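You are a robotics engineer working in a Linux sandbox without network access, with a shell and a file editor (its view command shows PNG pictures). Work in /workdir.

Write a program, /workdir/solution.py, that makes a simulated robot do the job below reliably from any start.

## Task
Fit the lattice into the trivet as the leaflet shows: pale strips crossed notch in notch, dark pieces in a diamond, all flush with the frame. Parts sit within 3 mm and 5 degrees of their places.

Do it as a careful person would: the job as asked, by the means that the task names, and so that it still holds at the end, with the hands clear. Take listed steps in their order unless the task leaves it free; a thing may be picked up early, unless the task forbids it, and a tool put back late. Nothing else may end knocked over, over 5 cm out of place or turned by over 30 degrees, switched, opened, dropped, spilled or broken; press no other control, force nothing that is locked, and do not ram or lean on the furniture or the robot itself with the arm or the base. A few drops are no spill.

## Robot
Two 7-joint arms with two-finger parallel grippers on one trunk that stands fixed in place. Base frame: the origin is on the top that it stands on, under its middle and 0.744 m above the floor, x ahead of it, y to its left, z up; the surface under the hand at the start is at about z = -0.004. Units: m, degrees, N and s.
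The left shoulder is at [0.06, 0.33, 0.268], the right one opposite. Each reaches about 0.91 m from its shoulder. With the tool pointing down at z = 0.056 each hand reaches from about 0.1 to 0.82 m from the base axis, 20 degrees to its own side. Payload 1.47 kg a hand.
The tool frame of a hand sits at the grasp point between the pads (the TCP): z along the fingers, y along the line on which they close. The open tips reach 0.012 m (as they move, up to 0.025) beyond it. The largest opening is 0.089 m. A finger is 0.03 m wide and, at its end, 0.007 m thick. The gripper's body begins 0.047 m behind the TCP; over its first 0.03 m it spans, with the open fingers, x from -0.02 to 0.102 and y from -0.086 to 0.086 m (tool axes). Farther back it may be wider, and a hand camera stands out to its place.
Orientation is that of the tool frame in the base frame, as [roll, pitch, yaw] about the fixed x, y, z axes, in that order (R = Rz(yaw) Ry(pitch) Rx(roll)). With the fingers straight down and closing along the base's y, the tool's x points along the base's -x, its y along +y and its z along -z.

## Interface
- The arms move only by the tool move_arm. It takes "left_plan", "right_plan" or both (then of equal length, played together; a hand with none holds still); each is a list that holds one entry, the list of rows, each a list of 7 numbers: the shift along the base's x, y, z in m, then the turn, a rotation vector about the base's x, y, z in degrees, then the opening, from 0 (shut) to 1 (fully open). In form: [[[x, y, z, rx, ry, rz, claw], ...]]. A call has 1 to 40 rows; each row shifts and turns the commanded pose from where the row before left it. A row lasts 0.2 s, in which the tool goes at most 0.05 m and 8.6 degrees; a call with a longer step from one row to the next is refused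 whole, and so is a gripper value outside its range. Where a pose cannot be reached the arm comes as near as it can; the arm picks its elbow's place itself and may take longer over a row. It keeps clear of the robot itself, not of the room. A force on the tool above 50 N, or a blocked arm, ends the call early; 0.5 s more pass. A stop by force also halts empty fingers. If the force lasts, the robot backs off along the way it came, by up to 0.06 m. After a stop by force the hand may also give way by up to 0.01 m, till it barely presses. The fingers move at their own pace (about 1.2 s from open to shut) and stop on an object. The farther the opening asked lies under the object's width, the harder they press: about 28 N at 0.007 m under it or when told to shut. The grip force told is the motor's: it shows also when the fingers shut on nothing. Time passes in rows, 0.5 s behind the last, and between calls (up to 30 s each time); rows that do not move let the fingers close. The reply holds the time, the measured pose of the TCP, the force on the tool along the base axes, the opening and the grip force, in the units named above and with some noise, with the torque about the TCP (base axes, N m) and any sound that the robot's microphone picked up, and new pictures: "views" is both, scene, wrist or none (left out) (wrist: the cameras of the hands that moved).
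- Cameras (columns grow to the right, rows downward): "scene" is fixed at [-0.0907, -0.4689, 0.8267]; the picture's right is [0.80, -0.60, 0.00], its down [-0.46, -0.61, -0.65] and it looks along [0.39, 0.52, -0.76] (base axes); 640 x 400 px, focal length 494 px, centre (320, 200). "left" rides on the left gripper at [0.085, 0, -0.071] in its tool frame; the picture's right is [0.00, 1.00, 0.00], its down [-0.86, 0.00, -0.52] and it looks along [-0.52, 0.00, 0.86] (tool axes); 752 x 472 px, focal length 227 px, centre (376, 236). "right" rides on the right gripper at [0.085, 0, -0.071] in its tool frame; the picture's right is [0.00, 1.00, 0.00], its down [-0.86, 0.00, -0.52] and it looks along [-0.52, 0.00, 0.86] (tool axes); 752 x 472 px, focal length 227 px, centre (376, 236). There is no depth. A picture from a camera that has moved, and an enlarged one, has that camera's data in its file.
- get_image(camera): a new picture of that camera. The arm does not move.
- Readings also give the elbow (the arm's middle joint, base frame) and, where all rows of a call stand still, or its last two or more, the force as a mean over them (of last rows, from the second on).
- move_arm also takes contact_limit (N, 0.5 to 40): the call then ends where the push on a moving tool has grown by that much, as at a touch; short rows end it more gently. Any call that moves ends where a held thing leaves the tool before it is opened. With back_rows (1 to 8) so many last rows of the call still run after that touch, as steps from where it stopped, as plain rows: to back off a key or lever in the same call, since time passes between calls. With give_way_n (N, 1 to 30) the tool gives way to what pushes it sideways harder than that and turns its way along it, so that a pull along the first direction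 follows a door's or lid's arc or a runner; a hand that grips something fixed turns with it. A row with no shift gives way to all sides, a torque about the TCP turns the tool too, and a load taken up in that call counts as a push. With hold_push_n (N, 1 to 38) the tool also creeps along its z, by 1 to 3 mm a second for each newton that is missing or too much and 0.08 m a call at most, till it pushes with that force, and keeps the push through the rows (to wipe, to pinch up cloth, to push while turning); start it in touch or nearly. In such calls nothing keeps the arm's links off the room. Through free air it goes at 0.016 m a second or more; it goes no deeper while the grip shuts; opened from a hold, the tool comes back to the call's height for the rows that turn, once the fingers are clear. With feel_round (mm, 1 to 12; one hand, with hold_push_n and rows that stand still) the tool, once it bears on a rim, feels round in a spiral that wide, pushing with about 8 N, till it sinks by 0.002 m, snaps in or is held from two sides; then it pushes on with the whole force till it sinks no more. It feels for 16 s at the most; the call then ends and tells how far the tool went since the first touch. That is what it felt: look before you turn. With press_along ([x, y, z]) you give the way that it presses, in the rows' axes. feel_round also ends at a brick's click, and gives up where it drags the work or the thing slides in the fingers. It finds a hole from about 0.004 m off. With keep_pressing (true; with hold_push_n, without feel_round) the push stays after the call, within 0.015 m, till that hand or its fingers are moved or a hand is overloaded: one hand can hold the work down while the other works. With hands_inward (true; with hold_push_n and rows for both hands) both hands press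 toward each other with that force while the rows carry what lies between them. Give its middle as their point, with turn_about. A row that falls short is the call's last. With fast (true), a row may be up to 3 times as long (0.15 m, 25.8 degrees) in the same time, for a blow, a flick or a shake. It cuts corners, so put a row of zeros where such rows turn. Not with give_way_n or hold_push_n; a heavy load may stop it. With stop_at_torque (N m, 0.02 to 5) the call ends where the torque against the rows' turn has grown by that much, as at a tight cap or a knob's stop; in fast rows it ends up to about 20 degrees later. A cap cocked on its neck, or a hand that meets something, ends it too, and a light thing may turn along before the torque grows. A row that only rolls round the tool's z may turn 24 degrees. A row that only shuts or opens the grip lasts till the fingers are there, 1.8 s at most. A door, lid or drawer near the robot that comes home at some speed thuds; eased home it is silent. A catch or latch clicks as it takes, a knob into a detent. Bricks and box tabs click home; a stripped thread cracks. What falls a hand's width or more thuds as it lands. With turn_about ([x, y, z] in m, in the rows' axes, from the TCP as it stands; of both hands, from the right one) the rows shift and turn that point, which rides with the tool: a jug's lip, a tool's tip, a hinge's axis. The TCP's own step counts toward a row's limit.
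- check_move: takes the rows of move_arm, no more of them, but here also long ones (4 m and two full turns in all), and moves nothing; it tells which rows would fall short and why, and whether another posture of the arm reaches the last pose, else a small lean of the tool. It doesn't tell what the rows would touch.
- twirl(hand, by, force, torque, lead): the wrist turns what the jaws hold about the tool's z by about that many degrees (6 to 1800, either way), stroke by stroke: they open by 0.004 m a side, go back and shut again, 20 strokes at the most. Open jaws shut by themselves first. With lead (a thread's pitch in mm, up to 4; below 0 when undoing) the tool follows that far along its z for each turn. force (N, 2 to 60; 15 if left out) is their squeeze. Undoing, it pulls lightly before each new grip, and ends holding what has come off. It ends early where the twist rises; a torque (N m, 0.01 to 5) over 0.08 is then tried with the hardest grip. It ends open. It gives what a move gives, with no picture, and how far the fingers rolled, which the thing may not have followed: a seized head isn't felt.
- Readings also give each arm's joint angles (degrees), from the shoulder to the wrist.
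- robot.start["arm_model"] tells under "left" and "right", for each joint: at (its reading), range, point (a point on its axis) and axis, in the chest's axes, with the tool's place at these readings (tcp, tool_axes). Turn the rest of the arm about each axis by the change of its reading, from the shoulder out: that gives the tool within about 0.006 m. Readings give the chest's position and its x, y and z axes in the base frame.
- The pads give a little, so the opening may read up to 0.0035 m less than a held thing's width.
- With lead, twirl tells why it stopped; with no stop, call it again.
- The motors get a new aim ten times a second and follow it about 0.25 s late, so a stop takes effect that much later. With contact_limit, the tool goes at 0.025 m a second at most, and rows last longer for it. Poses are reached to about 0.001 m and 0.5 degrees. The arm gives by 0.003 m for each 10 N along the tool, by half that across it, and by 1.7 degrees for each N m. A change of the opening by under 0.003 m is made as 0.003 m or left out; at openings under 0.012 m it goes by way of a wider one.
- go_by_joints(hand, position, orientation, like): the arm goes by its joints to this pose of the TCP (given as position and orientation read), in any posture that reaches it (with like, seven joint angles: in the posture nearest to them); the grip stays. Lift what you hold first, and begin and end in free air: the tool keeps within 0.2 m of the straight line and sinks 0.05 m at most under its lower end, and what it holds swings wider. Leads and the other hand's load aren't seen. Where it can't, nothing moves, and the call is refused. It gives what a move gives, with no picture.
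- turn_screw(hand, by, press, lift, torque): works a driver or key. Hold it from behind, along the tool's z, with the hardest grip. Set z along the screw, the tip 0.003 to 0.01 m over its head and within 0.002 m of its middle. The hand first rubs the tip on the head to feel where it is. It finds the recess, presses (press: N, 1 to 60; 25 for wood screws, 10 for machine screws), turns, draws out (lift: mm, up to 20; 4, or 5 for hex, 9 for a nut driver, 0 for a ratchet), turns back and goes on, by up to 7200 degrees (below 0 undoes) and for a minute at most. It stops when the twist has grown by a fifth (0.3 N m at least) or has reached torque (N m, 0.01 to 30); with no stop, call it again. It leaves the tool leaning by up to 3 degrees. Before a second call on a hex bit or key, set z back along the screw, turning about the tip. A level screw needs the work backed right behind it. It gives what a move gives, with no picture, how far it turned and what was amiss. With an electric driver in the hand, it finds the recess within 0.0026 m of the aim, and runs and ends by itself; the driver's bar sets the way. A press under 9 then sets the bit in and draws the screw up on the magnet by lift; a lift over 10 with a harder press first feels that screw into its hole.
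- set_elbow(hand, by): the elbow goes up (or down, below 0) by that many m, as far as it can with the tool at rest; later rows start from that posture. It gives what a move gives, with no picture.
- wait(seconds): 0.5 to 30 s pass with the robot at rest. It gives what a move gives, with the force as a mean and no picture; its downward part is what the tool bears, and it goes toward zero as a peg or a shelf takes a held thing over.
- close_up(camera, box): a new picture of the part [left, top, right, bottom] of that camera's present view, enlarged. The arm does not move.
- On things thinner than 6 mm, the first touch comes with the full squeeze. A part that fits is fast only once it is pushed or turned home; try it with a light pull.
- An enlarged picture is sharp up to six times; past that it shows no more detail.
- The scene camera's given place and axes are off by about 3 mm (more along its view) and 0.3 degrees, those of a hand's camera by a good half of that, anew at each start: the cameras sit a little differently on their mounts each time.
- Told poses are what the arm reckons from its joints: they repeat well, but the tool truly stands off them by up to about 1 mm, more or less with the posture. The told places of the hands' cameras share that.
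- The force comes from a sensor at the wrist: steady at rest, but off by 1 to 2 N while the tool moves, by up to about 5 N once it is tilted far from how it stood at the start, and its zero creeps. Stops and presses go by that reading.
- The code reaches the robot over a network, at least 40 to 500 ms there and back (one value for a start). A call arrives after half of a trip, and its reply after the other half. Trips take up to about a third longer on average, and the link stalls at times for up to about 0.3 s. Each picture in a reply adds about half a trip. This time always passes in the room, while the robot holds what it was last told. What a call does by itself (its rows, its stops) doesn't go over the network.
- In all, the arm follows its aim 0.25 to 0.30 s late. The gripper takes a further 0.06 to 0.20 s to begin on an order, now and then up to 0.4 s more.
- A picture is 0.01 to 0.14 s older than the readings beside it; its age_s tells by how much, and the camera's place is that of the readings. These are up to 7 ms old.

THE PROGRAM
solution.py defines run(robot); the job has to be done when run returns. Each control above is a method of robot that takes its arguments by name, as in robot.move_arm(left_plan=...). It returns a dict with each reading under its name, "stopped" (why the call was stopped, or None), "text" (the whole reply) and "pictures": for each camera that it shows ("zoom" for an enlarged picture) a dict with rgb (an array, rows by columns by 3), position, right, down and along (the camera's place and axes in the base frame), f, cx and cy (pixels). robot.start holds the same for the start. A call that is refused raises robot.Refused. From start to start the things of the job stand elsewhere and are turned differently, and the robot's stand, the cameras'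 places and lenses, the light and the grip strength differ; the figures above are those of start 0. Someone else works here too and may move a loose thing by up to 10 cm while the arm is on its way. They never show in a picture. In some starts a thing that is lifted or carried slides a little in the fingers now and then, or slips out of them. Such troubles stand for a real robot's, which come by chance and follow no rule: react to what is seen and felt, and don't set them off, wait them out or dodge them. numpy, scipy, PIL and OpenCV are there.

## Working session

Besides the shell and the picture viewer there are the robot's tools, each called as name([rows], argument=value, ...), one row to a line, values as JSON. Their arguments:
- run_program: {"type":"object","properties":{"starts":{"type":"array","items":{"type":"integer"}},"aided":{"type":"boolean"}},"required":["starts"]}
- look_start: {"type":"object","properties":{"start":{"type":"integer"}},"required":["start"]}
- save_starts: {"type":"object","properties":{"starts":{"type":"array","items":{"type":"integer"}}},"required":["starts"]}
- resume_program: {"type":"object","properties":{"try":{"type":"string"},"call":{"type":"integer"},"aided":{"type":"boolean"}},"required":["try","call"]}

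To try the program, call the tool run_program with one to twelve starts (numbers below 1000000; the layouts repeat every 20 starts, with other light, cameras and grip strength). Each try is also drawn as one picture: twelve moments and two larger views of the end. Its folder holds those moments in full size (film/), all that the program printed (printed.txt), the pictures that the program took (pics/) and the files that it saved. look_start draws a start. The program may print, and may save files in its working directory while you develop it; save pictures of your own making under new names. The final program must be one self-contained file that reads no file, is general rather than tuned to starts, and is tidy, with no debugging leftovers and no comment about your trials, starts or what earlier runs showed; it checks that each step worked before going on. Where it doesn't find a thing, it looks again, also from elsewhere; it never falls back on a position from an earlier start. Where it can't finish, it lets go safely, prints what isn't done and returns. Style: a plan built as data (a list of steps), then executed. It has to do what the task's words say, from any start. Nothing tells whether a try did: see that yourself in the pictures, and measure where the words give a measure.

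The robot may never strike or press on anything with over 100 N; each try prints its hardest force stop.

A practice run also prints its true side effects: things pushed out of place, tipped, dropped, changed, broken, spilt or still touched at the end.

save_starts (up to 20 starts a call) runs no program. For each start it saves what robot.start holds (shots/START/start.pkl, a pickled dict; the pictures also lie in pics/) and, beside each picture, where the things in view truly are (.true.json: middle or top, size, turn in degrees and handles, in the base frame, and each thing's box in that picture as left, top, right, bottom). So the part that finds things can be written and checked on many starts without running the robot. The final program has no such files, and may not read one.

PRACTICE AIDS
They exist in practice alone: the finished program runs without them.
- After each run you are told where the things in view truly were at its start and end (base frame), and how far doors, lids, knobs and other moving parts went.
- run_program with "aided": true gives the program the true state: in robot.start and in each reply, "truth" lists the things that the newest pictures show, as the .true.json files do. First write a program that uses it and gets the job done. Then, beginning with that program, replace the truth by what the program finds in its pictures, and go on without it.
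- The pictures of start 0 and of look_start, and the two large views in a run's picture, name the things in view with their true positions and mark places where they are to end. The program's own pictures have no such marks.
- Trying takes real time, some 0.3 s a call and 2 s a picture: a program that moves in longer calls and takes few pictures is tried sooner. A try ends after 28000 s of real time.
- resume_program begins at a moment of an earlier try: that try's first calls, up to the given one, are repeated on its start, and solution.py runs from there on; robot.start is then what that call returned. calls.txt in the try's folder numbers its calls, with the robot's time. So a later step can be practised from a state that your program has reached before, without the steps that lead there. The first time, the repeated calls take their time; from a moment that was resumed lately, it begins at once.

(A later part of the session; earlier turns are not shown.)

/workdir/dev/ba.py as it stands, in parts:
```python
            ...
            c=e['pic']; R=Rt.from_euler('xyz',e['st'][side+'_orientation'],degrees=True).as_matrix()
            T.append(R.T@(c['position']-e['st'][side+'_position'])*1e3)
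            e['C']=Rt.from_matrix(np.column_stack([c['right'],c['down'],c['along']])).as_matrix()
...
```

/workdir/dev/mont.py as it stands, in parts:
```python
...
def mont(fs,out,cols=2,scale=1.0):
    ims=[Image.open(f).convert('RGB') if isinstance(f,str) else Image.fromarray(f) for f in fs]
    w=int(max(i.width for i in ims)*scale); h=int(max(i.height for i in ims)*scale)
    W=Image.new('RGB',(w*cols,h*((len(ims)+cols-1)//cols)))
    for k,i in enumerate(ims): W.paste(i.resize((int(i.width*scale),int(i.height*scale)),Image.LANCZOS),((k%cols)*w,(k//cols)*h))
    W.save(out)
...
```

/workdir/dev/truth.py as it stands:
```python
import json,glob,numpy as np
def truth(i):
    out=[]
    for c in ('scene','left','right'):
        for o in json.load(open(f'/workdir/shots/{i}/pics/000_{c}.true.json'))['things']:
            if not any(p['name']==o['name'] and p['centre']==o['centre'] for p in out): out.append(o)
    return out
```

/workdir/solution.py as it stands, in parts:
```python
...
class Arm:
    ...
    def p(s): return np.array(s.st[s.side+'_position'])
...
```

View /tmp/a.png

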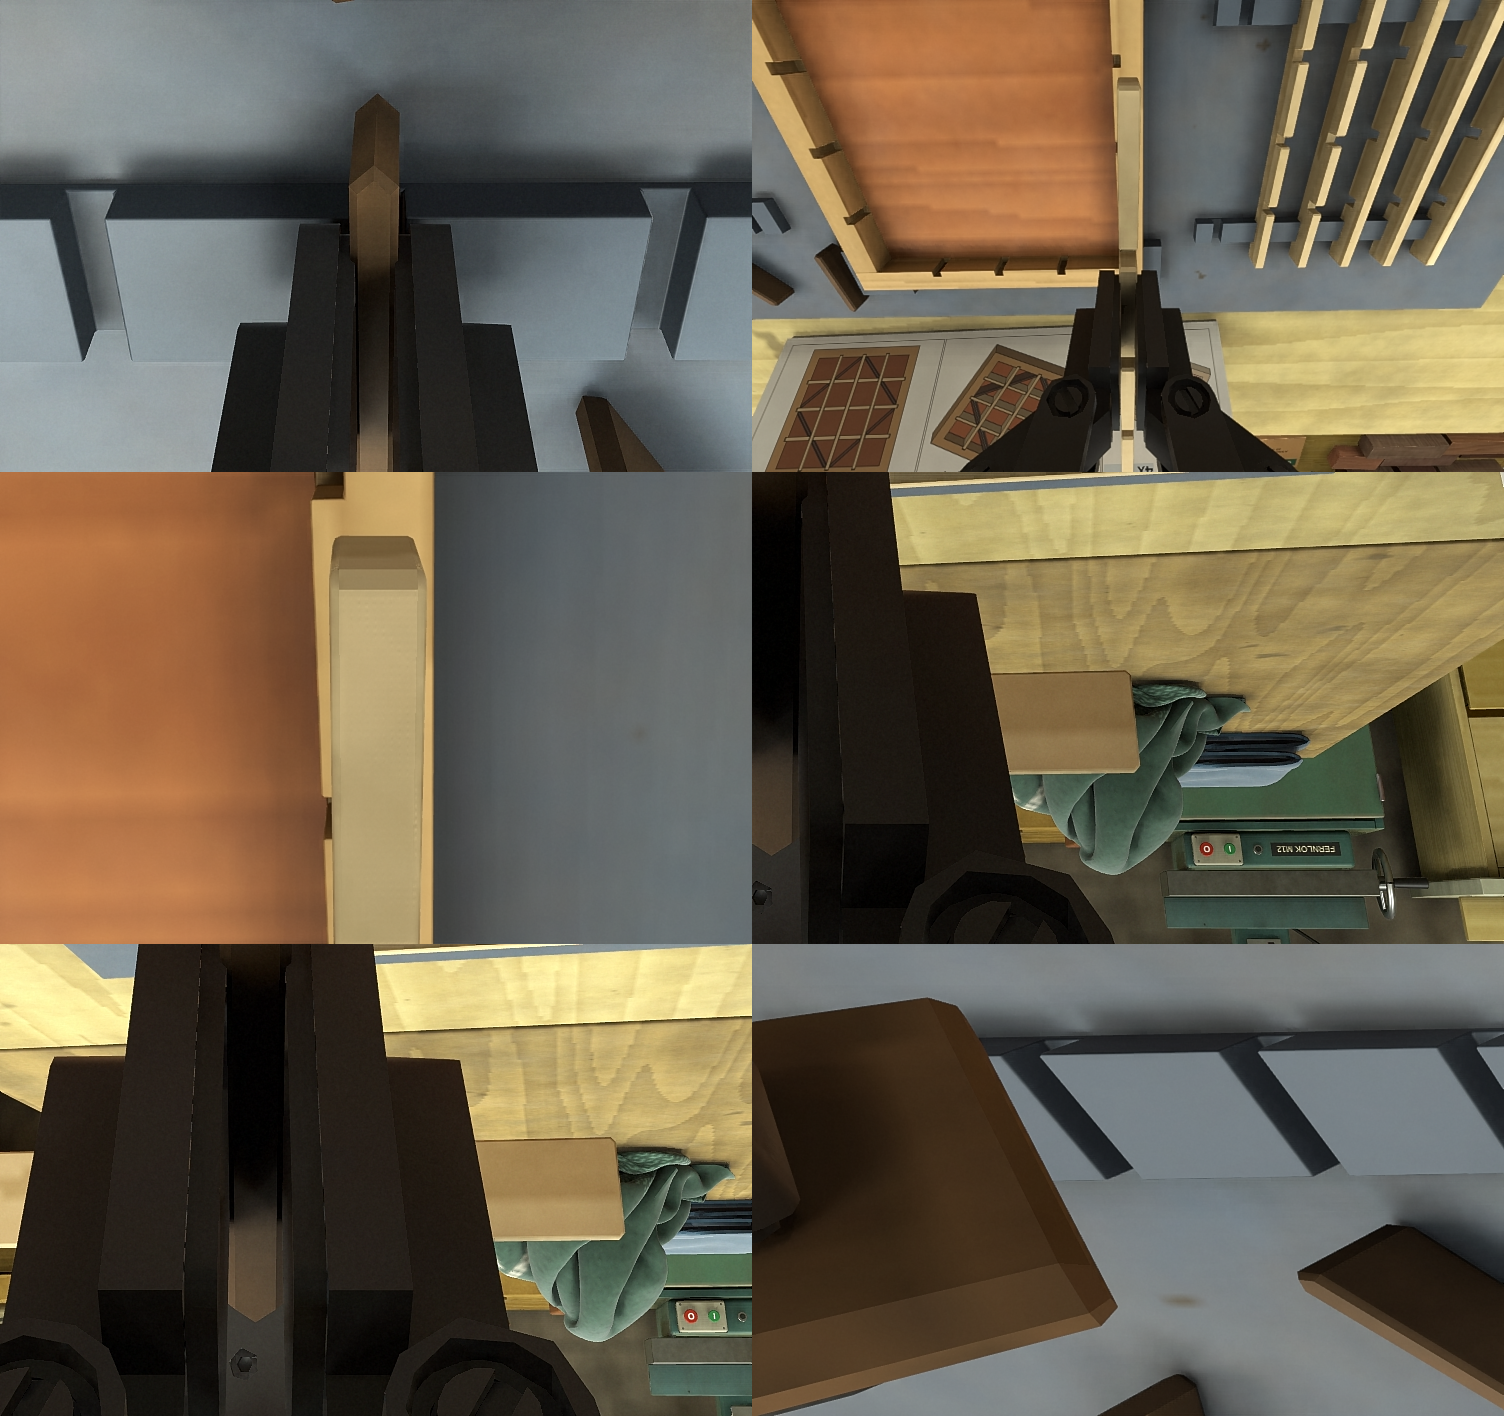

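```bash
cd /workdir
rm src/hand0.py; cat > src/a_head.py <<'E'
"""Fits the lattice into the trivet.

Each hand first calibrates its camera on the frame. A part is then found by fitting its
model to pictures, gripped, measured in the fingers, lined up with the frame as the same
camera sees it, and lowered under a force limit. The parts go in in the leaflet's order.
"""

import itertools
import math
from dataclasses import dataclass

import cv2
import numpy as np
from scipy.spatial import ConvexHull
from scipy.spatial.transform import Rotation

MM = 0.001

# The kit's proportions in mm. Its actual size is measured on the frame.
PITCH = 48.0
THICK = 6.0
HEIGHT = 19.3
STRIP_LENGTH = 195.2
PIECE_LENGTH = 59.0
NOTCH = 6.7
SLOT = (4.75, 6.4)
FRAME_OUTER = 110.35
FRAME_INNER = 93.15
FRAME_HEIGHT = 24.0
BOARD_HALF = (163.0, 421.0)

# The gripper, in m and tool axes.
MAX_OPENING = 0.089
TIP = 0.0246
FINGER_HALF_WIDTH = 0.015
FINGER_THICK = 0.0066
KNUCKLE_THICK = 0.0135
KNUCKLE_ABOVE_TIP = 0.012
CAMERA_AXES = np.array([[0, -0.8558, -0.5173], [1, 0, 0], [0, -0.5173, 0.8558]])
SHOULDER = (0.06, 0.33)

UP = np.array([0.0, 0.0, 1.0])
DOWNWARD = np.diag([-1.0, 1.0, -1.0])


class Failed(Exception):
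    """A step did not work out."""

E
cat > src/b_geometry.py <<'E'

# ---------------------------------------------------------------- poses and shapes

def turn(vector):
    """The rotation matrix of a rotation vector in degrees."""
    return Rotation.from_rotvec(vector, degrees=True).as_matrix()


def turn_of(matrix):
    return Rotation.from_matrix(matrix).as_rotvec(degrees=True)


def pose(axes=np.eye(3), origin=(0, 0, 0)):
    result = np.eye(4)
    result[:3, :3] = axes
    result[:3, 3] = origin
    return result


def shift(x=0.0, y=0.0, z=0.0):
    return pose(origin=(x, y, z))


def spin(x=0.0, y=0.0, z=0.0):
    return pose(turn([x, y, z]))


def nudge(step):
    """The pose of three shifts in mm and three turns in degrees."""
    return pose(turn(step[3:6]), np.asarray(step[:3]) * MM)


def carry(transform, points):
    return np.asarray(points) @ transform[:3, :3].T + transform[:3, 3]


def between(a, b):
    """Pose b in the axes of pose a."""
    return np.linalg.inv(a) @ b


def heading(transform):
    return math.degrees(math.atan2(transform[1, 0], transform[0, 0]))


def lean_and_yaw(axes):
    """Splits a tool's turn from pointing down into a yaw and then a lean."""
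    back = -axes[:, 2]
    axis = np.cross(UP, back)
    size = np.linalg.norm(axis)
    lean = axis * math.degrees(math.atan2(size, back[2])) / max(size, 1e-9)
    return lean, heading(turn(-lean) @ axes @ DOWNWARD)


def pointing_down(origin, yaw):
    return pose(turn(UP * yaw) @ DOWNWARD, origin)


def box(xs, ys, zs):
    return np.array(list(itertools.product(xs, ys, zs)), float)


def edge_samples(a, b):
    """Points along an edge, more densely on a short one."""
    count = math.ceil(2 * math.sqrt(np.linalg.norm(b - a) / MM))
    return a + np.outer((np.arange(count) + 0.5) / count, b - a)


class Solid:
    """A union of convex lumps, with points on its edges and the faces that meet there."""

    def __init__(self, lumps):
        self.lumps = lumps
        hulls = [ConvexHull(lump) for lump in lumps]
        self.planes = [np.unique(hull.equations.round(7), axis=0) for hull in hulls]
        rows = []
        for index, hull in enumerate(hulls):
            for face, neighbours in enumerate(hull.neighbors):
                for other in neighbours[neighbours > face]:
                    normals = hull.equations[[face, other], :3]
                    if normals[0] @ normals[1] > 0.999:
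                        continue
                    a, b = hull.points[np.intersect1d(hull.simplices[face], hull.simplices[other])]
                    along = (b - a) / np.linalg.norm(b - a)
                    rows += [(p, along, *normals) for p in edge_samples(a, b) if not self.holds(p, index)]
        self.points, self.along, self.face_a, self.face_b = np.array(rows).transpose(1, 0, 2)

    def holds(self, point, but):
        return any((planes[:, :3] @ point + planes[:, 3]).max() < 1e-5
                   for index, planes in enumerate(self.planes) if index != but)

    def hides(self, points, eye):
        """Which of the points lie behind the solid, seen from the eye."""
        hidden = np.zeros(len(points), bool)
        for planes in self.planes:
            start = points @ planes[:, :3].T + planes[:, 3] + 0.1 * MM
            rate = (eye - points) @ planes[:, :3].T
            cut = -start / np.where(np.abs(rate) < 1e-12, 1e-12, rate)
            enters = np.where(rate < 0, cut, 0).max(1)
            leaves = np.where(rate >= 0, cut, 1).min(1)
            hidden |= enters < leaves
        return hidden

    def edges(self, eye, outline_only):
        """The visible edge points, the edges' directions, and the way out of the solid."""
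        sight = eye - self.points
        front_a = (sight * self.face_a).sum(1) > 0
        front_b = (sight * self.face_b).sum(1) > 0
        keep = front_a ^ front_b if outline_only else front_a | front_b
        if len(self.lumps) > 1:
            keep[keep] = ~self.hides(self.points[keep], eye)
        return self.points[keep], self.along[keep], (self.face_a + self.face_b)[keep]


class Rim:
    """The outline of the frame's top face, with its slots."""

    def __init__(self, unit):
        depth, width = SLOT
        path = [(FRAME_INNER, FRAME_INNER)]
        for middle in (PITCH, 0, -PITCH):
            path += [(FRAME_INNER, middle + width / 2), (FRAME_INNER + depth, middle + width / 2),
                     (FRAME_INNER + depth, middle - width / 2), (FRAME_INNER, middle - width / 2)]
        path.append((FRAME_INNER, -FRAME_INNER))
        sides = [((FRAME_OUTER, -FRAME_OUTER), (FRAME_OUTER, FRAME_OUTER)), *zip(path, path[1:])]
        rows = []
        for quarter, side in itertools.product(range(4), sides):
            a, b = (turn(UP * 90 * quarter) @ [*end, 0] * unit for end in side)
            along = (b - a) / np.linalg.norm(b - a)
            rows += [(p, along, np.cross(along, UP)) for p in edge_samples(a, b)]
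        self.samples = tuple(np.array(rows).transpose(1, 0, 2))

    def edges(self, eye, outline_only):
        return self.samples


def chamfered_bar(x0, x1, z0, z1, end=1.0, side=0.6, rise=1.0):
    half = THICK / 2
    return np.vstack([box((x0, x1), (-half, half), (z0 + rise, z1 - rise)),
                      box((x0 + end, x1 - end), (side - half, half - side), (z0, z1))])


def strip_solid(unit):
    """A strip along x with its notches toward +z."""
    cuts = [middle + sign * NOTCH / 2 for middle in (-PITCH, 0, PITCH) for sign in (-1, 1)]
    ends = [-STRIP_LENGTH / 2, *cuts, STRIP_LENGTH / 2]
    teeth = [chamfered_bar(a, b, -HEIGHT / 2, HEIGHT / 2) for a, b in zip(ends[::2], ends[1::2])]
    bridges = [chamfered_bar(a - 2, b + 2, -HEIGHT / 2, 0) for a, b in zip(cuts[::2], cuts[1::2])]
    return Solid([lump * unit for lump in teeth + bridges])


def piece_solid(unit, inset=1.0, rise=1.6):
    """A pointed piece along x, standing on edge."""
    corners = []
    for less, z in ((0, HEIGHT / 2 - rise), (inset, HEIGHT / 2)):
        tip, half = PIECE_LENGTH / 2 - less * math.sqrt(2), THICK / 2 - less
        corners += [box((-tip, tip), (0,), (-z, z)), box((half - tip, tip - half), (-half, half), (-z, z))]
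    return Solid([np.vstack(corners) * unit])


def frame_solid(unit):
    """The frame's four walls; the origin is the middle of its top."""
    wall = box((FRAME_INNER, FRAME_OUTER), (-FRAME_OUTER, FRAME_OUTER), (-FRAME_HEIGHT, 0))
    return Solid([wall @ turn(UP * 90 * quarter) * unit for quarter in range(4)])


def gripper_lumps(opening):
    """Rough convex lumps of the gripper in tool axes."""
    half, xs = opening / 2, (-FINGER_HALF_WIDTH, FINGER_HALF_WIDTH)
    lumps = [box((-0.02, 0.021), (-0.086, 0.086), (-0.06, -0.046))]
    for side in (-1, 1):
        lumps += [box(xs, (side * half, side * (half + FINGER_THICK)), (-0.02, TIP)),
                  box(xs, (side * half, side * (half + KNUCKLE_THICK)), (-0.02, TIP - KNUCKLE_ABOVE_TIP)),
                  np.vstack([box(xs, (side * half, side * (half + 0.021)), (-0.008,)),
                             box(xs, (side * half, side * 0.065), (-0.047,))])]
    return lumps

E
cat > src/c_vision.py <<'E'

# ---------------------------------------------------------------- pictures

BRIGHTER = np.array([0.5, 0.7, 0.0])
WARMER = np.array([0.6, 0.0, -1.2])


def camera_axes(picture):
    told = np.column_stack([picture[name] for name in ("right", "down", "along")])
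    return Rotation.from_matrix(told).as_matrix()


class View:
    """A picture of a hand's camera, with the pose that the tool had."""

    def __init__(self, picture, hand):
        axes = camera_axes(picture) @ CAMERA_AXES.T
        self.tool = pose(axes, picture["position"] - axes @ hand.told_camera)
        self.hand = hand
        self.focal = picture["f"]
        self.centre = np.array([picture["cx"], picture["cy"]])
        self.rgb = cv2.GaussianBlur(picture["rgb"].astype(np.float32), (0, 0), 0.8)
        self.free = np.ones(self.rgb.shape[:2], np.uint8)
        for lump in gripper_lumps(hand.width):
            local = carry(np.linalg.inv(hand.mount), lump)
            corners = self.pixels(local).clip(-2e4, 2e4).astype(np.int32)
            cv2.fillConvexPoly(self.free, cv2.convexHull(corners), 0)

    @property
    def camera(self):
        return self.tool @ self.hand.mount

    def pixels(self, local):
        return local[..., :2] / np.maximum(local[..., 2:], 0.005) * self.focal + self.centre

    def project(self, points):
        return self.pixels(carry(np.linalg.inv(self.camera), points))

    def colours(self, pixels):
        where = (pixels - 0.5).astype(np.float32)
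        return cv2.remap(self.rgb, where, None, cv2.INTER_LINEAR, borderMode=cv2.BORDER_REPLICATE)

    def shows(self, pixels):
        """Which pixels lie in the picture and beside the gripper."""
        size = np.array(self.free.shape[::-1])
        index = pixels.clip(0, size - 1).astype(int)
        inside = ((pixels > 2) & (pixels < size - 2)).all(-1)
        return inside & (self.free[index[..., 1], index[..., 0]] > 0)


@dataclass
class Fit:
    """The result of matching a model's edges: its parameters, and how well they matched."""
    step: np.ndarray
    support: float
    seen: int


def visible_edges(view, shape, placed, contrast, hidden):
    """A shape's edge points in a view, with their pixels, outward normals there and depths."""
    eye = np.linalg.inv(placed)[:3, 3]
    points, along, outward = shape.edges(eye, contrast is not None)
    local = carry(placed, points)
    pixels = view.pixels(local)
    tangent = view.pixels(carry(placed, points + along * 1e-4)) - pixels
    normal = tangent[:, ::-1] * [1, -1] / (np.linalg.norm(tangent, axis=1, keepdims=True) + 1e-12)
    away = view.pixels(carry(placed, points + outward * 1e-4)) - pixels
    normal *= np.where((normal * away).sum(1, keepdims=True) < 0, -1, 1)
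    keep = view.shows(pixels)
    if hidden is not None:
        keep[keep] = ~hidden(carry(view.camera, local[keep]), view.camera[:3, 3])
    return points[keep], pixels[keep], normal[keep], local[keep, 2]


def match_edges(view, shape, placed, reach, contrast, hidden):
    """Looks across each model edge for an edge in the picture.

    Returns the model points, the normals of the planes of sight through the edges that
    were found, and which points found one. With a contrast, only a change of colour
    in that sense counts.
    """
    points, pixels, normal, depth = visible_edges(view, shape, placed, contrast, hidden)
    if len(points) == 0:
        return points, points, np.zeros(0, bool)
    span = np.maximum(reach * view.focal / depth, 2.0)[:, None]
    limit = math.ceil(span.max()) + 1
    steps = np.arange(-limit, limit + 0.1, 0.5)
    profile = view.colours(pixels[:, None] + normal[:, None] * steps[:, None])
    change = profile[:, :-4] - profile[:, 4:]
    steps = steps[2:-2]
    strength = np.linalg.norm(change, axis=2) if contrast is None else change @ contrast
    strength /= profile.mean((1, 2))[:, None] + 40
    left, middle, right = strength[:, :-2], strength[:, 1:-1], strength[:, 2:]
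    steps = steps[1:-1]
    peaks = (middle >= left) & (middle > right) & (middle > 0.035) & (np.abs(steps) <= span)
    merit = np.where(peaks, np.sqrt(np.abs(middle)) * np.exp(-(steps / span) ** 2), 0)
    pick = np.arange(len(points)), merit.argmax(1)
    bend = np.minimum(left[pick] - 2 * middle[pick] + right[pick], -1e-6)
    offset = steps[pick[1]] + (0.25 * (left[pick] - right[pick]) / bend).clip(-0.25, 0.25)
    found = pixels + normal * offset[:, None] - view.centre
    planes = np.column_stack([normal, -(normal * found).sum(1) / view.focal])
    return points, planes / np.linalg.norm(planes, axis=1, keepdims=True), merit[pick] > 0


def align(views, shape, place, spread, reaches, contrast=None, hidden=None, start=None):
    """Fits parameters so that the shape's edges fall on those of the views.

    place(step, view) is the shape's pose in that view's camera. The parameters are
    expected within their spread of zero, and edges are sought within each reach (mm) in turn.
    """
    spread = np.maximum(spread, 1e-4)
    step = np.zeros(len(spread)) if start is None else np.array(start, float)
    for reach in reaches:
        matches = [match_edges(view, shape, place(step, view), reach * MM, contrast, hidden) for view in views]

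        def misses(trial):
            return np.concatenate([(carry(place(trial, view), points[found]) * planes[found]).sum(1)
                                   for view, (points, planes, found) in zip(views, matches)]) / MM

        noise = max(reach / 3, 0.2)
        slopes = np.column_stack([(misses(step + 0.01 * e) - misses(step)) / 0.01 for e in np.eye(len(step))])
        for _ in range(4):
            miss = misses(step)
            weighted = slopes.T / (noise ** 2 + miss ** 2) / 2
            step = step - np.linalg.solve(weighted @ slopes + np.diag(spread ** -2),
                                          weighted @ miss + step / spread ** 2)
    seen = sum(len(found) for _, _, found in matches)
    return Fit(step, (np.abs(misses(step)) < 0.6 * reaches[-1]).sum() / max(seen, 1), seen)


def locate(views, shape, guess, spread, reaches, contrast=None, hidden=None):
    """Refines a shape's pose in the base frame; returns it with the fit."""
    fit = align(views, shape, lambda step, view: between(view.camera, guess @ nudge(step)),
                spread, reaches, contrast, hidden)
    return guess @ nudge(fit.step), fit


class Grid:
    """Square cells on a level plane, onto which views are laid."""

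    def __init__(self, origin, half, cell):
        self.origin, self.cell = origin, cell
        self.xs, self.ys = (np.arange(-size, size, cell) for size in half)

    def points(self, z=0.0):
        xs, ys = np.meshgrid(self.xs, self.ys, indexing="ij")
        return carry(self.origin, np.stack([xs, ys, np.full_like(xs, z)], -1))

    def pose_at(self, index, yaw, z=0.0):
        return self.origin @ shift(self.xs[index[0]], self.ys[index[1]], z) @ spin(z=yaw)

    def ruler(self, radius, yaw):
        """Distances along and across a direction for a square patch of cells."""
        count = math.ceil(radius / self.cell)
        xs, ys = np.mgrid[-count:count + 1, -count:count + 1] * self.cell
        cos, sin = math.cos(math.radians(yaw)), math.sin(math.radians(yaw))
        return np.abs(xs * cos + ys * sin), np.abs(ys * cos - xs * sin)


def mean_over(image, patch):
    kernel = patch.astype(np.float32) / patch.sum()
    return cv2.filter2D(image.astype(np.float32), -1, kernel, borderType=cv2.BORDER_CONSTANT)


def warmth(colours):
    return (colours[..., 0] - colours[..., 2]) / (colours[..., 0] + colours[..., 2] + 10)


def spot_frame(view):
    """A first guess of the frame: a wooden square with blue all round it."""
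    grid = Grid(shift(0.38, 0, FRAME_HEIGHT * MM), (0.33, 0.45), 0.003)
    pixels = view.project(grid.points())
    wood = ((warmth(view.colours(pixels)) - 0.05) / 0.15).clip(0, 1)
    wood = np.where(view.shows(pixels), wood, 0.5)
    best = (-np.inf, None)
    for yaw in range(-45, 45, 3):
        ring = np.maximum(*grid.ruler(0.21, yaw)) / (FRAME_OUTER * MM)
        score = mean_over(wood, (ring > 0.7) & (ring < 1)) - mean_over(wood, (ring > 1) & (ring < 1.3))
        index = np.unravel_index(score.argmax(), score.shape)
        best = max(best, (score[index], grid.pose_at(index, yaw)), key=lambda entry: entry[0])
    return best[1]

E
cat > src/d_hand.py <<'E'

# ---------------------------------------------------------------- a hand

class Dropped(Failed):
    """The part has left the fingers."""


class Hand:
    """One arm with its gripper and camera. It keeps the pose that was last commanded."""

    def __init__(self, robot, side):
        self.robot, self.side = robot, side
        self.sign = 1 if side == "left" else -1
        self.readings = robot.start
        self.aim = self.measured
        self.opening = self.width
        self.loaded = False
        picture = robot.start["pictures"][side]
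        axes = camera_axes(picture) @ CAMERA_AXES.T
        self.told_camera = axes.T @ (picture["position"] - self.aim[:3, 3])
        self.mount = pose(CAMERA_AXES, self.told_camera)
        self.frame = None

    def reading(self, name):
        return np.array(self.readings[f"{self.side}_{name}"], float)

    @property
    def measured(self):
        axes = Rotation.from_euler("xyz", self.reading("orientation"), degrees=True).as_matrix()
        return pose(axes, self.reading("position"))

    @property
    def width(self):
        return float(self.reading("grip_width"))

    def wrist_angle(self, tool):
        """Roughly the last joint's angle at a pose; at +-180 the camera faces the shoulder."""
        outward = math.degrees(math.atan2(self.sign * tool[1, 3] - SHOULDER[1], tool[0, 3] - SHOULDER[0]))
        return (self.sign * lean_and_yaw(tool[:3, :3])[1] - outward) % 360 - 180

    def yaw_change(self, goal):
        """The turn about the vertical toward a pose, taken the way that the wrist can go."""
        change = lean_and_yaw(goal[:3, :3])[1] - lean_and_yaw(self.aim[:3, :3])[1]
        if np.linalg.norm(turn_of(between(self.aim, goal)[:3, :3])) < 20:
            return (change + 180) % 360 - 180
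        wanted = self.sign * (self.wrist_angle(goal) - self.reading("joint angles")[6])
        return change + 360 * round((wanted - change) / 360)

    def play(self, rows, **limits):
        """Sends rows; returns whether all of them ran."""
        for first in range(0, len(rows), 40):
            plan = [[*map(float, row), self.opening / MAX_OPENING] for row in rows[first:first + 40]]
            self.readings = self.robot.move_arm(**{f"{self.side}_plan": [plan]}, **limits)
            stopped = self.readings["stopped"]
            if stopped:
                self.aim = self.measured
            if self.loaded and self.width < THICK * MM / 2:
                self.loaded = False
                raise Dropped("the part slipped out of the fingers")
            if stopped:
                return False
        return True

    def glide(self, goal, pace=0.035, **limits):
        """Moves on a straight line, by at most pace a row; returns whether it arrived."""
        lean, yaw = lean_and_yaw(self.aim[:3, :3])
        tilt, swing = lean_and_yaw(goal[:3, :3])[0] - lean, self.yaw_change(goal)
        way = goal[:3, 3] - self.aim[:3, 3]
        count = math.ceil(max(np.linalg.norm(way) / pace, (abs(swing) + np.linalg.norm(tilt)) / 8, 1))
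        shares = np.linspace(0, 1, count + 1)
        if count > 3 and not limits:
            shares = np.interp(np.arange(count + 3), [0, 1, 2, count, count + 1, count + 2],
                               np.array([0, 0.3, 1, count - 1, count - 0.3, count]) / count)
        axes = [turn(lean + tilt * s) @ turn(UP * (yaw + swing * s)) @ DOWNWARD for s in shares]
        rows = [[*way * share, *turn_of(b @ a.T)] for share, a, b in zip(np.diff(shares), axes, axes[1:])]
        self.aim = goal.copy()
        return self.play(rows, **limits)

    def error(self, goal):
        """How far the measured pose is from a goal, in m and degrees."""
        off = between(goal, self.measured)
        return np.linalg.norm(off[:3, 3]), np.linalg.norm(turn_of(off[:3, :3]))

    def go(self, goal, pace=0.035):
        """Moves through free air and makes sure of having arrived."""
        for _ in range(2):
            self.glide(goal, pace)
            distance, angle = self.error(goal)
            if distance < 2.5 * MM and angle < 1.5:
                return
            self.aim = self.measured
            if self.readings["stopped"]:
                break
        raise Failed(f"the {self.side} hand did not get where it should")

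    def feel(self, goal, force, pace=0.002):
        """Moves slowly till it meets that force; returns whether the way was free."""
        return self.glide(goal, pace, contact_limit=force)

    def set_opening(self, opening):
        self.opening = opening
        self.play([[0] * 6])

    def rest(self):
        """Takes fresh readings at a standstill."""
        self.play([[0] * 6] * 2)

    def view(self, middle=(376, 236), zoom=1.0):
        half = np.array([376, 236]) / zoom
        middle = np.clip(middle, half, [752, 472] - half)
        corners = [float(value) for value in (*(middle - half), *(middle + half))]
        return View(self.robot.close_up(camera=self.side, box=corners)["pictures"]["zoom"], self)

    def view_of(self, points, margin=10):
        """The closest picture that holds these points of the base frame."""
        local = carry(np.linalg.inv(self.measured @ self.mount), points)
        lens = self.robot.start["pictures"][self.side]
        pixels = local[:, :2] / np.maximum(local[:, 2:], 0.01) * lens["f"] + [lens["cx"], lens["cy"]]
        low, high = pixels.min(0).clip(0) - margin, pixels.max(0).clip(None, [752, 472]) + margin
        return self.view((low + high) / 2, float(np.clip(([752, 472] / (high - low)).min(), 1.05, 6)))

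E
cat > src/e_job.py <<'E'

# ---------------------------------------------------------------- the job

LOOK_OPENING = 0.014
OVERLOOKS = ((0.33, 0.0, 0.28), (0.27, 0.08, 0.36), (0.40, -0.08, 0.36))


class Job:
    def __init__(self, robot):
        self.robot = robot
        self.left, self.right = Hand(robot, "left"), Hand(robot, "right")
        self.unit = MM

    def other(self, hand):
        return self.right if hand is self.left else self.left

    def park(self, hand):
        hand.opening = LOOK_OPENING
        hand.go(pointing_down((0.33, hand.sign * 0.42, 0.28), hand.sign * 90))

    def find_frame(self, hand):
        """Finds the frame from high up, and sizes it with a second picture from nearer by."""
        rim = Rim(MM)
        for x, y, z in OVERLOOKS:
            hand.go(pointing_down((x, hand.sign * y, z), 0))
            views = [hand.view((376, 150), 1.4)]
            guess = spot_frame(views[0])

            def place(step, view):
                return between(view.camera, guess @ nudge(step)) @ pose(np.eye(3) * (1 + step[6] / 100))

            fit = align(views, rim, place, [20, 20, 0, 0, 0, 5, 8], (10, 6, 4, 2, 1.5), BRIGHTER)
            if fit.support < 0.5:
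                continue
            hand.go(pointing_down(carry(guess @ nudge(fit.step), (0, 0, 0.17)), 0))
            views.append(hand.view((376, 150), 1.4))
            fit = align(views, rim, place, [20, 20, 20, 0, 0, 5, 8], (8, 5, 3, 2, 1.5), BRIGHTER, start=fit.step)
            print('find', fit.step.round(2), round(fit.support, 2))
            if fit.support > 0.5:
                return guess @ nudge(fit.step), MM * (1 + fit.step[6] / 100), views[1:]
        raise Failed("the frame was not found")

    def calibrate(self, hand):
        """Finds the frame, its size and the camera's true place on the hand."""
        guess, unit, views = self.find_frame(hand)
        for yaw in (0, 90, 180):
            hand.go(guess @ pointing_down((0, 0, 0.08), hand.sign * yaw))
            views.append(hand.view((376, 190), 1.2))

        def mount(step):
            return shift(*step[7:9] * MM) @ pose(turn(step[9:]) @ CAMERA_AXES, hand.told_camera)

        def place(step, view):
            size = pose(np.eye(3) * (1 + step[6] / 100))
            return between(view.tool @ mount(step), guess @ nudge(step)) @ size

        spread = [10, 10, 10, 0, 0, 2, 3, 3, 3, 0.3, 0.3, 0.3]
        fit = align(views, Rim(unit), place, spread, (5, 3, 2, 1, 0.7), BRIGHTER)
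        print('cal', fit.step.round(2), round(fit.support, 2))
        if fit.support < 0.6:
            raise Failed("the frame is not seen clearly")
        self.unit = unit * (1 + fit.step[6] / 100)
        frame = guess @ nudge(fit.step)
        spot = frame @ pointing_down(np.array([-FRAME_OUTER - FRAME_INNER, PITCH, 0]) / 2 * self.unit, hand.sign * 90)
        hand.opening = 0.0
        hand.go(shift(z=TIP + 0.014) @ spot)
        if hand.feel(shift(z=TIP - 0.010) @ spot, 3):
            raise Failed("the frame's rim was not felt")
        rise = hand.measured[2, 3] - TIP - frame[2, 3]
        hand.frame, hand.mount = shift(z=rise) @ frame, shift(z=-rise) @ mount(fit.step)
        print('rise', rise, self.unit, hand.frame[:3, 3], heading(hand.frame))
        hand.opening = LOOK_OPENING
        hand.go(shift(z=TIP + 0.08) @ spot)


def run(robot):
    job = Job(robot)
    job.park(job.right)
    data = {}
    for hand in (job.left, job.right):
        job.calibrate(hand)
        views = []
        for x, y in ((0, 0.0), (-0.09, 0.15), (0.09, 0.15), (0.07, 0.30), (-0.07, 0.30)):
            hand.go(hand.frame @ pointing_down((x, hand.sign * (y + 0.085), 0.21), hand.sign * 90))
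            views.append(hand.view((376, 128), 1.85))
        hand.go(hand.frame @ pointing_down((0, hand.sign * 0.28, 0.08), hand.sign * 90))
        views.append(hand.view((376, 128), 2.5))
        hand.go(hand.frame @ pointing_down((0.06, hand.sign * 0.33, 0.08), hand.sign * 170))
        views.append(hand.view((376, 128), 2.5))
        job.park(hand)
E
cat > src/zdev.py <<'E'

import pickle as _pickle, builtins as _b, time as _time, traceback as _tb
class _Recorder:
    def __init__(self, robot):
        self._robot, self.start, self.Refused, self.log = robot, robot.start, robot.Refused, []
    def __getattr__(self, name):
        def call(**kw):
            try:
                reply = getattr(self._robot, name)(**kw)
            except self.Refused as e:
                self.log.append((name, kw, ('refused', str(e)))); print('REFUSED', name, e); raise
            self.log.append((name, kw, reply))
            if reply.get('stopped') and 'as much as was asked' not in reply['stopped']: print('STOPPED', reply['stopped'])
            return reply
        return call
_run = run
def run(robot):
    rec = _Recorder(robot); out = open('out.txt', 'w')
    globals()['print'] = lambda *a, **k: _b.print(f'[{len(rec.log)}]', *a, file=out, flush=True)
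    try:
        _run(rec)
    except BaseException:
        print(_tb.format_exc()); raise
    finally:
        _pickle.dump((rec.start, rec.log), open('rec.pkl', 'wb')); out.close()
E
cat > dev/build.py <<'E'
import glob,sys
dev='final' not in sys.argv
fs=[f for f in sorted(glob.glob('/workdir/src/*.py')) if not f.endswith('zdev.py')]
s=''.join(open(f).read() for f in fs)
open('/workdir/dev/sol.py','w').write(s)
extra=''.join(open(a).read() for a in sys.argv[1:] if a.endswith('.py'))
open('/workdir/solution.py','w').write(s+extra+(open('/workdir/src/zdev.py').read() if dev else ''))
E
python3 dev/build.py; cd dev; python3 -c "
import sol,time
t=time.time(); s=sol.strip_solid(.001); print(len(s.points),time.time()-t); p=sol.piece_solid(.001); print(len(p.points)); print(len(sol.Rim(.001).samples[0]))"
```

```text
796 0.02692699432373047
282
520
```

run_program(starts=[4,1])

```text
start 4: the program ran to its end; ended at 109 s after 57 calls; force stops 0; side effects: none; picture: runs/009_start4/film.png
truly, at the start (base frame, m): notched strip middle [0.355, 0.236, 0.019], turned 6.0 degrees; notched strip middle [0.344, 0.338, 0.019], turned 6.0 degrees; notched strip middle [0.351, 0.27, 0.019], turned 6.0 degrees; notched strip middle [0.34, 0.371, 0.019], turned 6.0 degrees; notched strip middle [0.348, 0.304, 0.019], turned 6.0 degrees; notched strip middle [0.336, 0.405, 0.019], turned 6.0 degrees; pointed piece middle [0.492, -0.124, 0.01], turned 55.0 degrees; pointed piece middle [0.314, -0.156, 0.015], turned -5.0 degrees; pointed piece middle [0.472, -0.312, 0.017], turned 22.0 degrees; pointed piece middle [0.535, -0.256, 0.017], turned -125.0 degrees; pointed piece middle [0.528, -0.14, 0.01], turned 38.0 degrees; pointed piece middle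 [0.455, -0.162, 0.019], turned 6.0 degrees; pointed piece middle [0.384, -0.331, 0.017], turned -70.0 degrees; pointed piece middle [0.444, -0.248, 0.019], turned 7.0 degrees; lattice frame middle [0.374, 0.062, 0.02], turned -84.0 degrees; lattice trivet leaflet middle [0.661, 0.094, 0.128], turned -84.0 degrees
truly, at the end (base frame, m): notched strip middle [0.355, 0.236, 0.019], turned 6.0 degrees; notched strip middle [0.344, 0.338, 0.019], turned 6.0 degrees; notched strip middle [0.351, 0.27, 0.019], turned 6.0 degrees; notched strip middle [0.34, 0.371, 0.019], turned 6.0 degrees; notched strip middle [0.348, 0.304, 0.019], turned 6.0 degrees; notched strip middle [0.336, 0.405, 0.019], turned 6.0 degrees; pointed piece middle [0.492, -0.124, 0.01], turned 55.0 degrees; pointed piece middle [0.314, -0.156, 0.015], turned -5.0 degrees; pointed piece middle [0.472, -0.312, 0.017], turned 22.0 degrees; pointed piece middle [0.535, -0.256, 0.017], turned -125.0 degrees; pointed piece middle [0.528, -0.14, 0.01], turned 38.0 degrees; pointed piece middle [0.455, -0.162, 0.019], turned 6.0 degrees; pointed piece middle [0.384, -0.331, 0.017], turned -70.0 degrees; pointed piece middle [0.444, -0.248, 0.019], turned 7.0 degrees; lattice frame middle [0.374, 0.062, 0.02], turned -84.0 degrees

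start 1: the program ran to its end; ended at 86 s after 57 calls; force stops 0; side effects: none; picture: runs/009_start1/film.png
truly, at the start (base frame, m): notched strip middle [0.336, 0.171, 0.02], turned -6.0 degrees; notched strip middle [0.346, 0.266, 0.02], turned -6.0 degrees; notched strip middle [0.33, 0.142, 0.018], turned 180.0 degrees; notched strip middle [0.349, 0.297, 0.02], turned -6.0 degrees; notched strip middle [0.342, 0.234, 0.02], turned -6.0 degrees; notched strip middle [0.352, 0.329, 0.02], turned -6.0 degrees; pointed piece middle [0.255, -0.13, 0.018], turned 165.0 degrees; pointed piece middle [0.421, -0.218, 0.018], turned 103.0 degrees; pointed piece middle [0.412, -0.32, 0.018], turned 49.0 degrees; pointed piece middle [0.422, -0.271, 0.018], turned -172.0 degrees; pointed piece middle [0.307, -0.161, 0.018], turned -105.0 degrees; pointed piece middle [0.435, -0.152, 0.018], turned 111.0 degrees; pointed piece middle [0.225, -0.356, 0.018], turned 71.0 degrees; pointed piece middle [0.343, -0.372, 0.018], turned 149.0 degrees; lattice frame middle [0.319, 0.008, 0.02], turned -96.0 degrees; lattice trivet leaflet middle [0.605, 0.01, 0.13], turned -95.0 degrees
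truly, at the end (base frame, m): notched strip middle [0.336, 0.171, 0.02], turned -6.0 degrees; notched strip middle [0.346, 0.266, 0.02], turned -6.0 degrees; notched strip middle [0.33, 0.142, 0.018], turned 180.0 degrees; notched strip middle [0.349, 0.297, 0.02], turned -6.0 degrees; notched strip middle [0.342, 0.234, 0.02], turned -6.0 degrees; notched strip middle [0.352, 0.329, 0.02], turned -6.0 degrees; pointed piece middle [0.255, -0.13, 0.018], turned 165.0 degrees; pointed piece middle [0.421, -0.218, 0.018], turned 103.0 degrees; pointed piece middle [0.412, -0.32, 0.018], turned 49.0 degrees; pointed piece middle [0.422, -0.271, 0.018], turned -172.0 degrees; pointed piece middle [0.307, -0.161, 0.018], turned -105.0 degrees; pointed piece middle [0.435, -0.152, 0.018], turned 111.0 degrees; pointed piece middle [0.225, -0.356, 0.018], turned 71.0 degrees; pointed piece middle [0.343, -0.372, 0.018], turned 149.0 degrees
```

```bash
cd /workdir
cat runs/009_start*/out.txt; cat > dev/replay.py <<'E'
"""offline replay of a recorded run: replies are handed out in order"""
import pickle,sys,numpy as np,cv2
sys.path.insert(0,'/workdir/dev')
np.set_printoptions(precision=2,suppress=True,linewidth=170)
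class End(BaseException): pass
class Fake:
    class Refused(Exception): pass
    def __init__(s,run,stop=None):
        s.start,s.log=pickle.load(open(f'/workdir/runs/{run}/rec.pkl','rb')); s.i=0; s.stop=stop
    def __getattr__(s,name):
        def call(**kw):
            if s.i>=len(s.log) or s.i==s.stop: raise End()
            n,k,r=s.log[s.i]
            if n!=name: print('DIVERGED at',s.i,n,name); raise End()
            s.i+=1
            return r
        return call
def draw(view,items,sol):
    im=view.rgb.clip(0,255).astype(np.uint8).copy()
    for shape,T,col,*c in items:
        _,px,_,_=sol.visible_edges(view,shape,sol.between(view.camera,T),c[0] if c else None,None)
        for u in px: cv2.circle(im,tuple(((u-0.5)*16).astype(int)),14,col,-1,cv2.LINE_AA,4)
    return im
E
cat > /tmp/t.py <<'E'
import sys; sys.path.insert(0,'/workdir/dev')
from replay import *; import sol; from mont import mont
views=[]
old=sol.View.__init__
def init(s,*a): old(s,*a); views.append(s)
sol.View.__init__=init
sol.print=lambda *a:None
sol.run(Fake('009_start4'))
print(len(views))
mont([v.rgb.astype(np.uint8) for v in views[5:11]+views[17:23]],'/tmp/a.png',3,0.7)
E
python3 /tmp/t.py
```

```text
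[5] find [-0.21 -1.28  8.64 -0.    0.    0.25 -2.92] 1.0
[11] cal [-0.29  0.09 -0.48 -0.   -0.   -0.1   0.31  1.1  -0.89 -0.21 -0.12  0.07] 0.98
[13] rise -0.00016544746920690162 0.0009737654922333801 [0.31938506 0.00787114 0.032     ] -5.850579163631175
[33] find [-1.74  0.1   4.1  -0.    0.    0.26 -2.39] 1.0
[39] cal [-1.9  -0.91  0.19  0.   -0.   -0.26  0.06  1.9  -0.82 -0.1  -0.04  0.28] 0.98
[41] rise 0.003113589517469536 0.0009767136334408327 [0.31930587 0.0085585  0.0314    ] -6.000478087607938
[5] find [ 1.77 -2.12  6.32  0.   -0.   -2.7   4.15] 1.0
[11] cal [-1.29 -2.89 -0.74 -0.   -0.   -0.08  0.34  1.29 -2.47  0.08 -0.    0.08] 1.0
[13] rise 0.003119182168086921 0.0010450873470211211 [0.37512138 0.06117013 0.0327    ] 6.225445598940546
[33] find [ 5.35 -5.45  6.17 -0.    0.    0.17  4.23] 1.0
[39] cal [-2.02  1.49 -0.48  0.   -0.   -0.16  0.22  1.92  0.92 -0.1   0.07  0.14] 0.98
[41] rise 0.0029117364409023717 0.001044589542807697 [0.37472673 0.06241093 0.0326    ] 6.008310410126451
24
```

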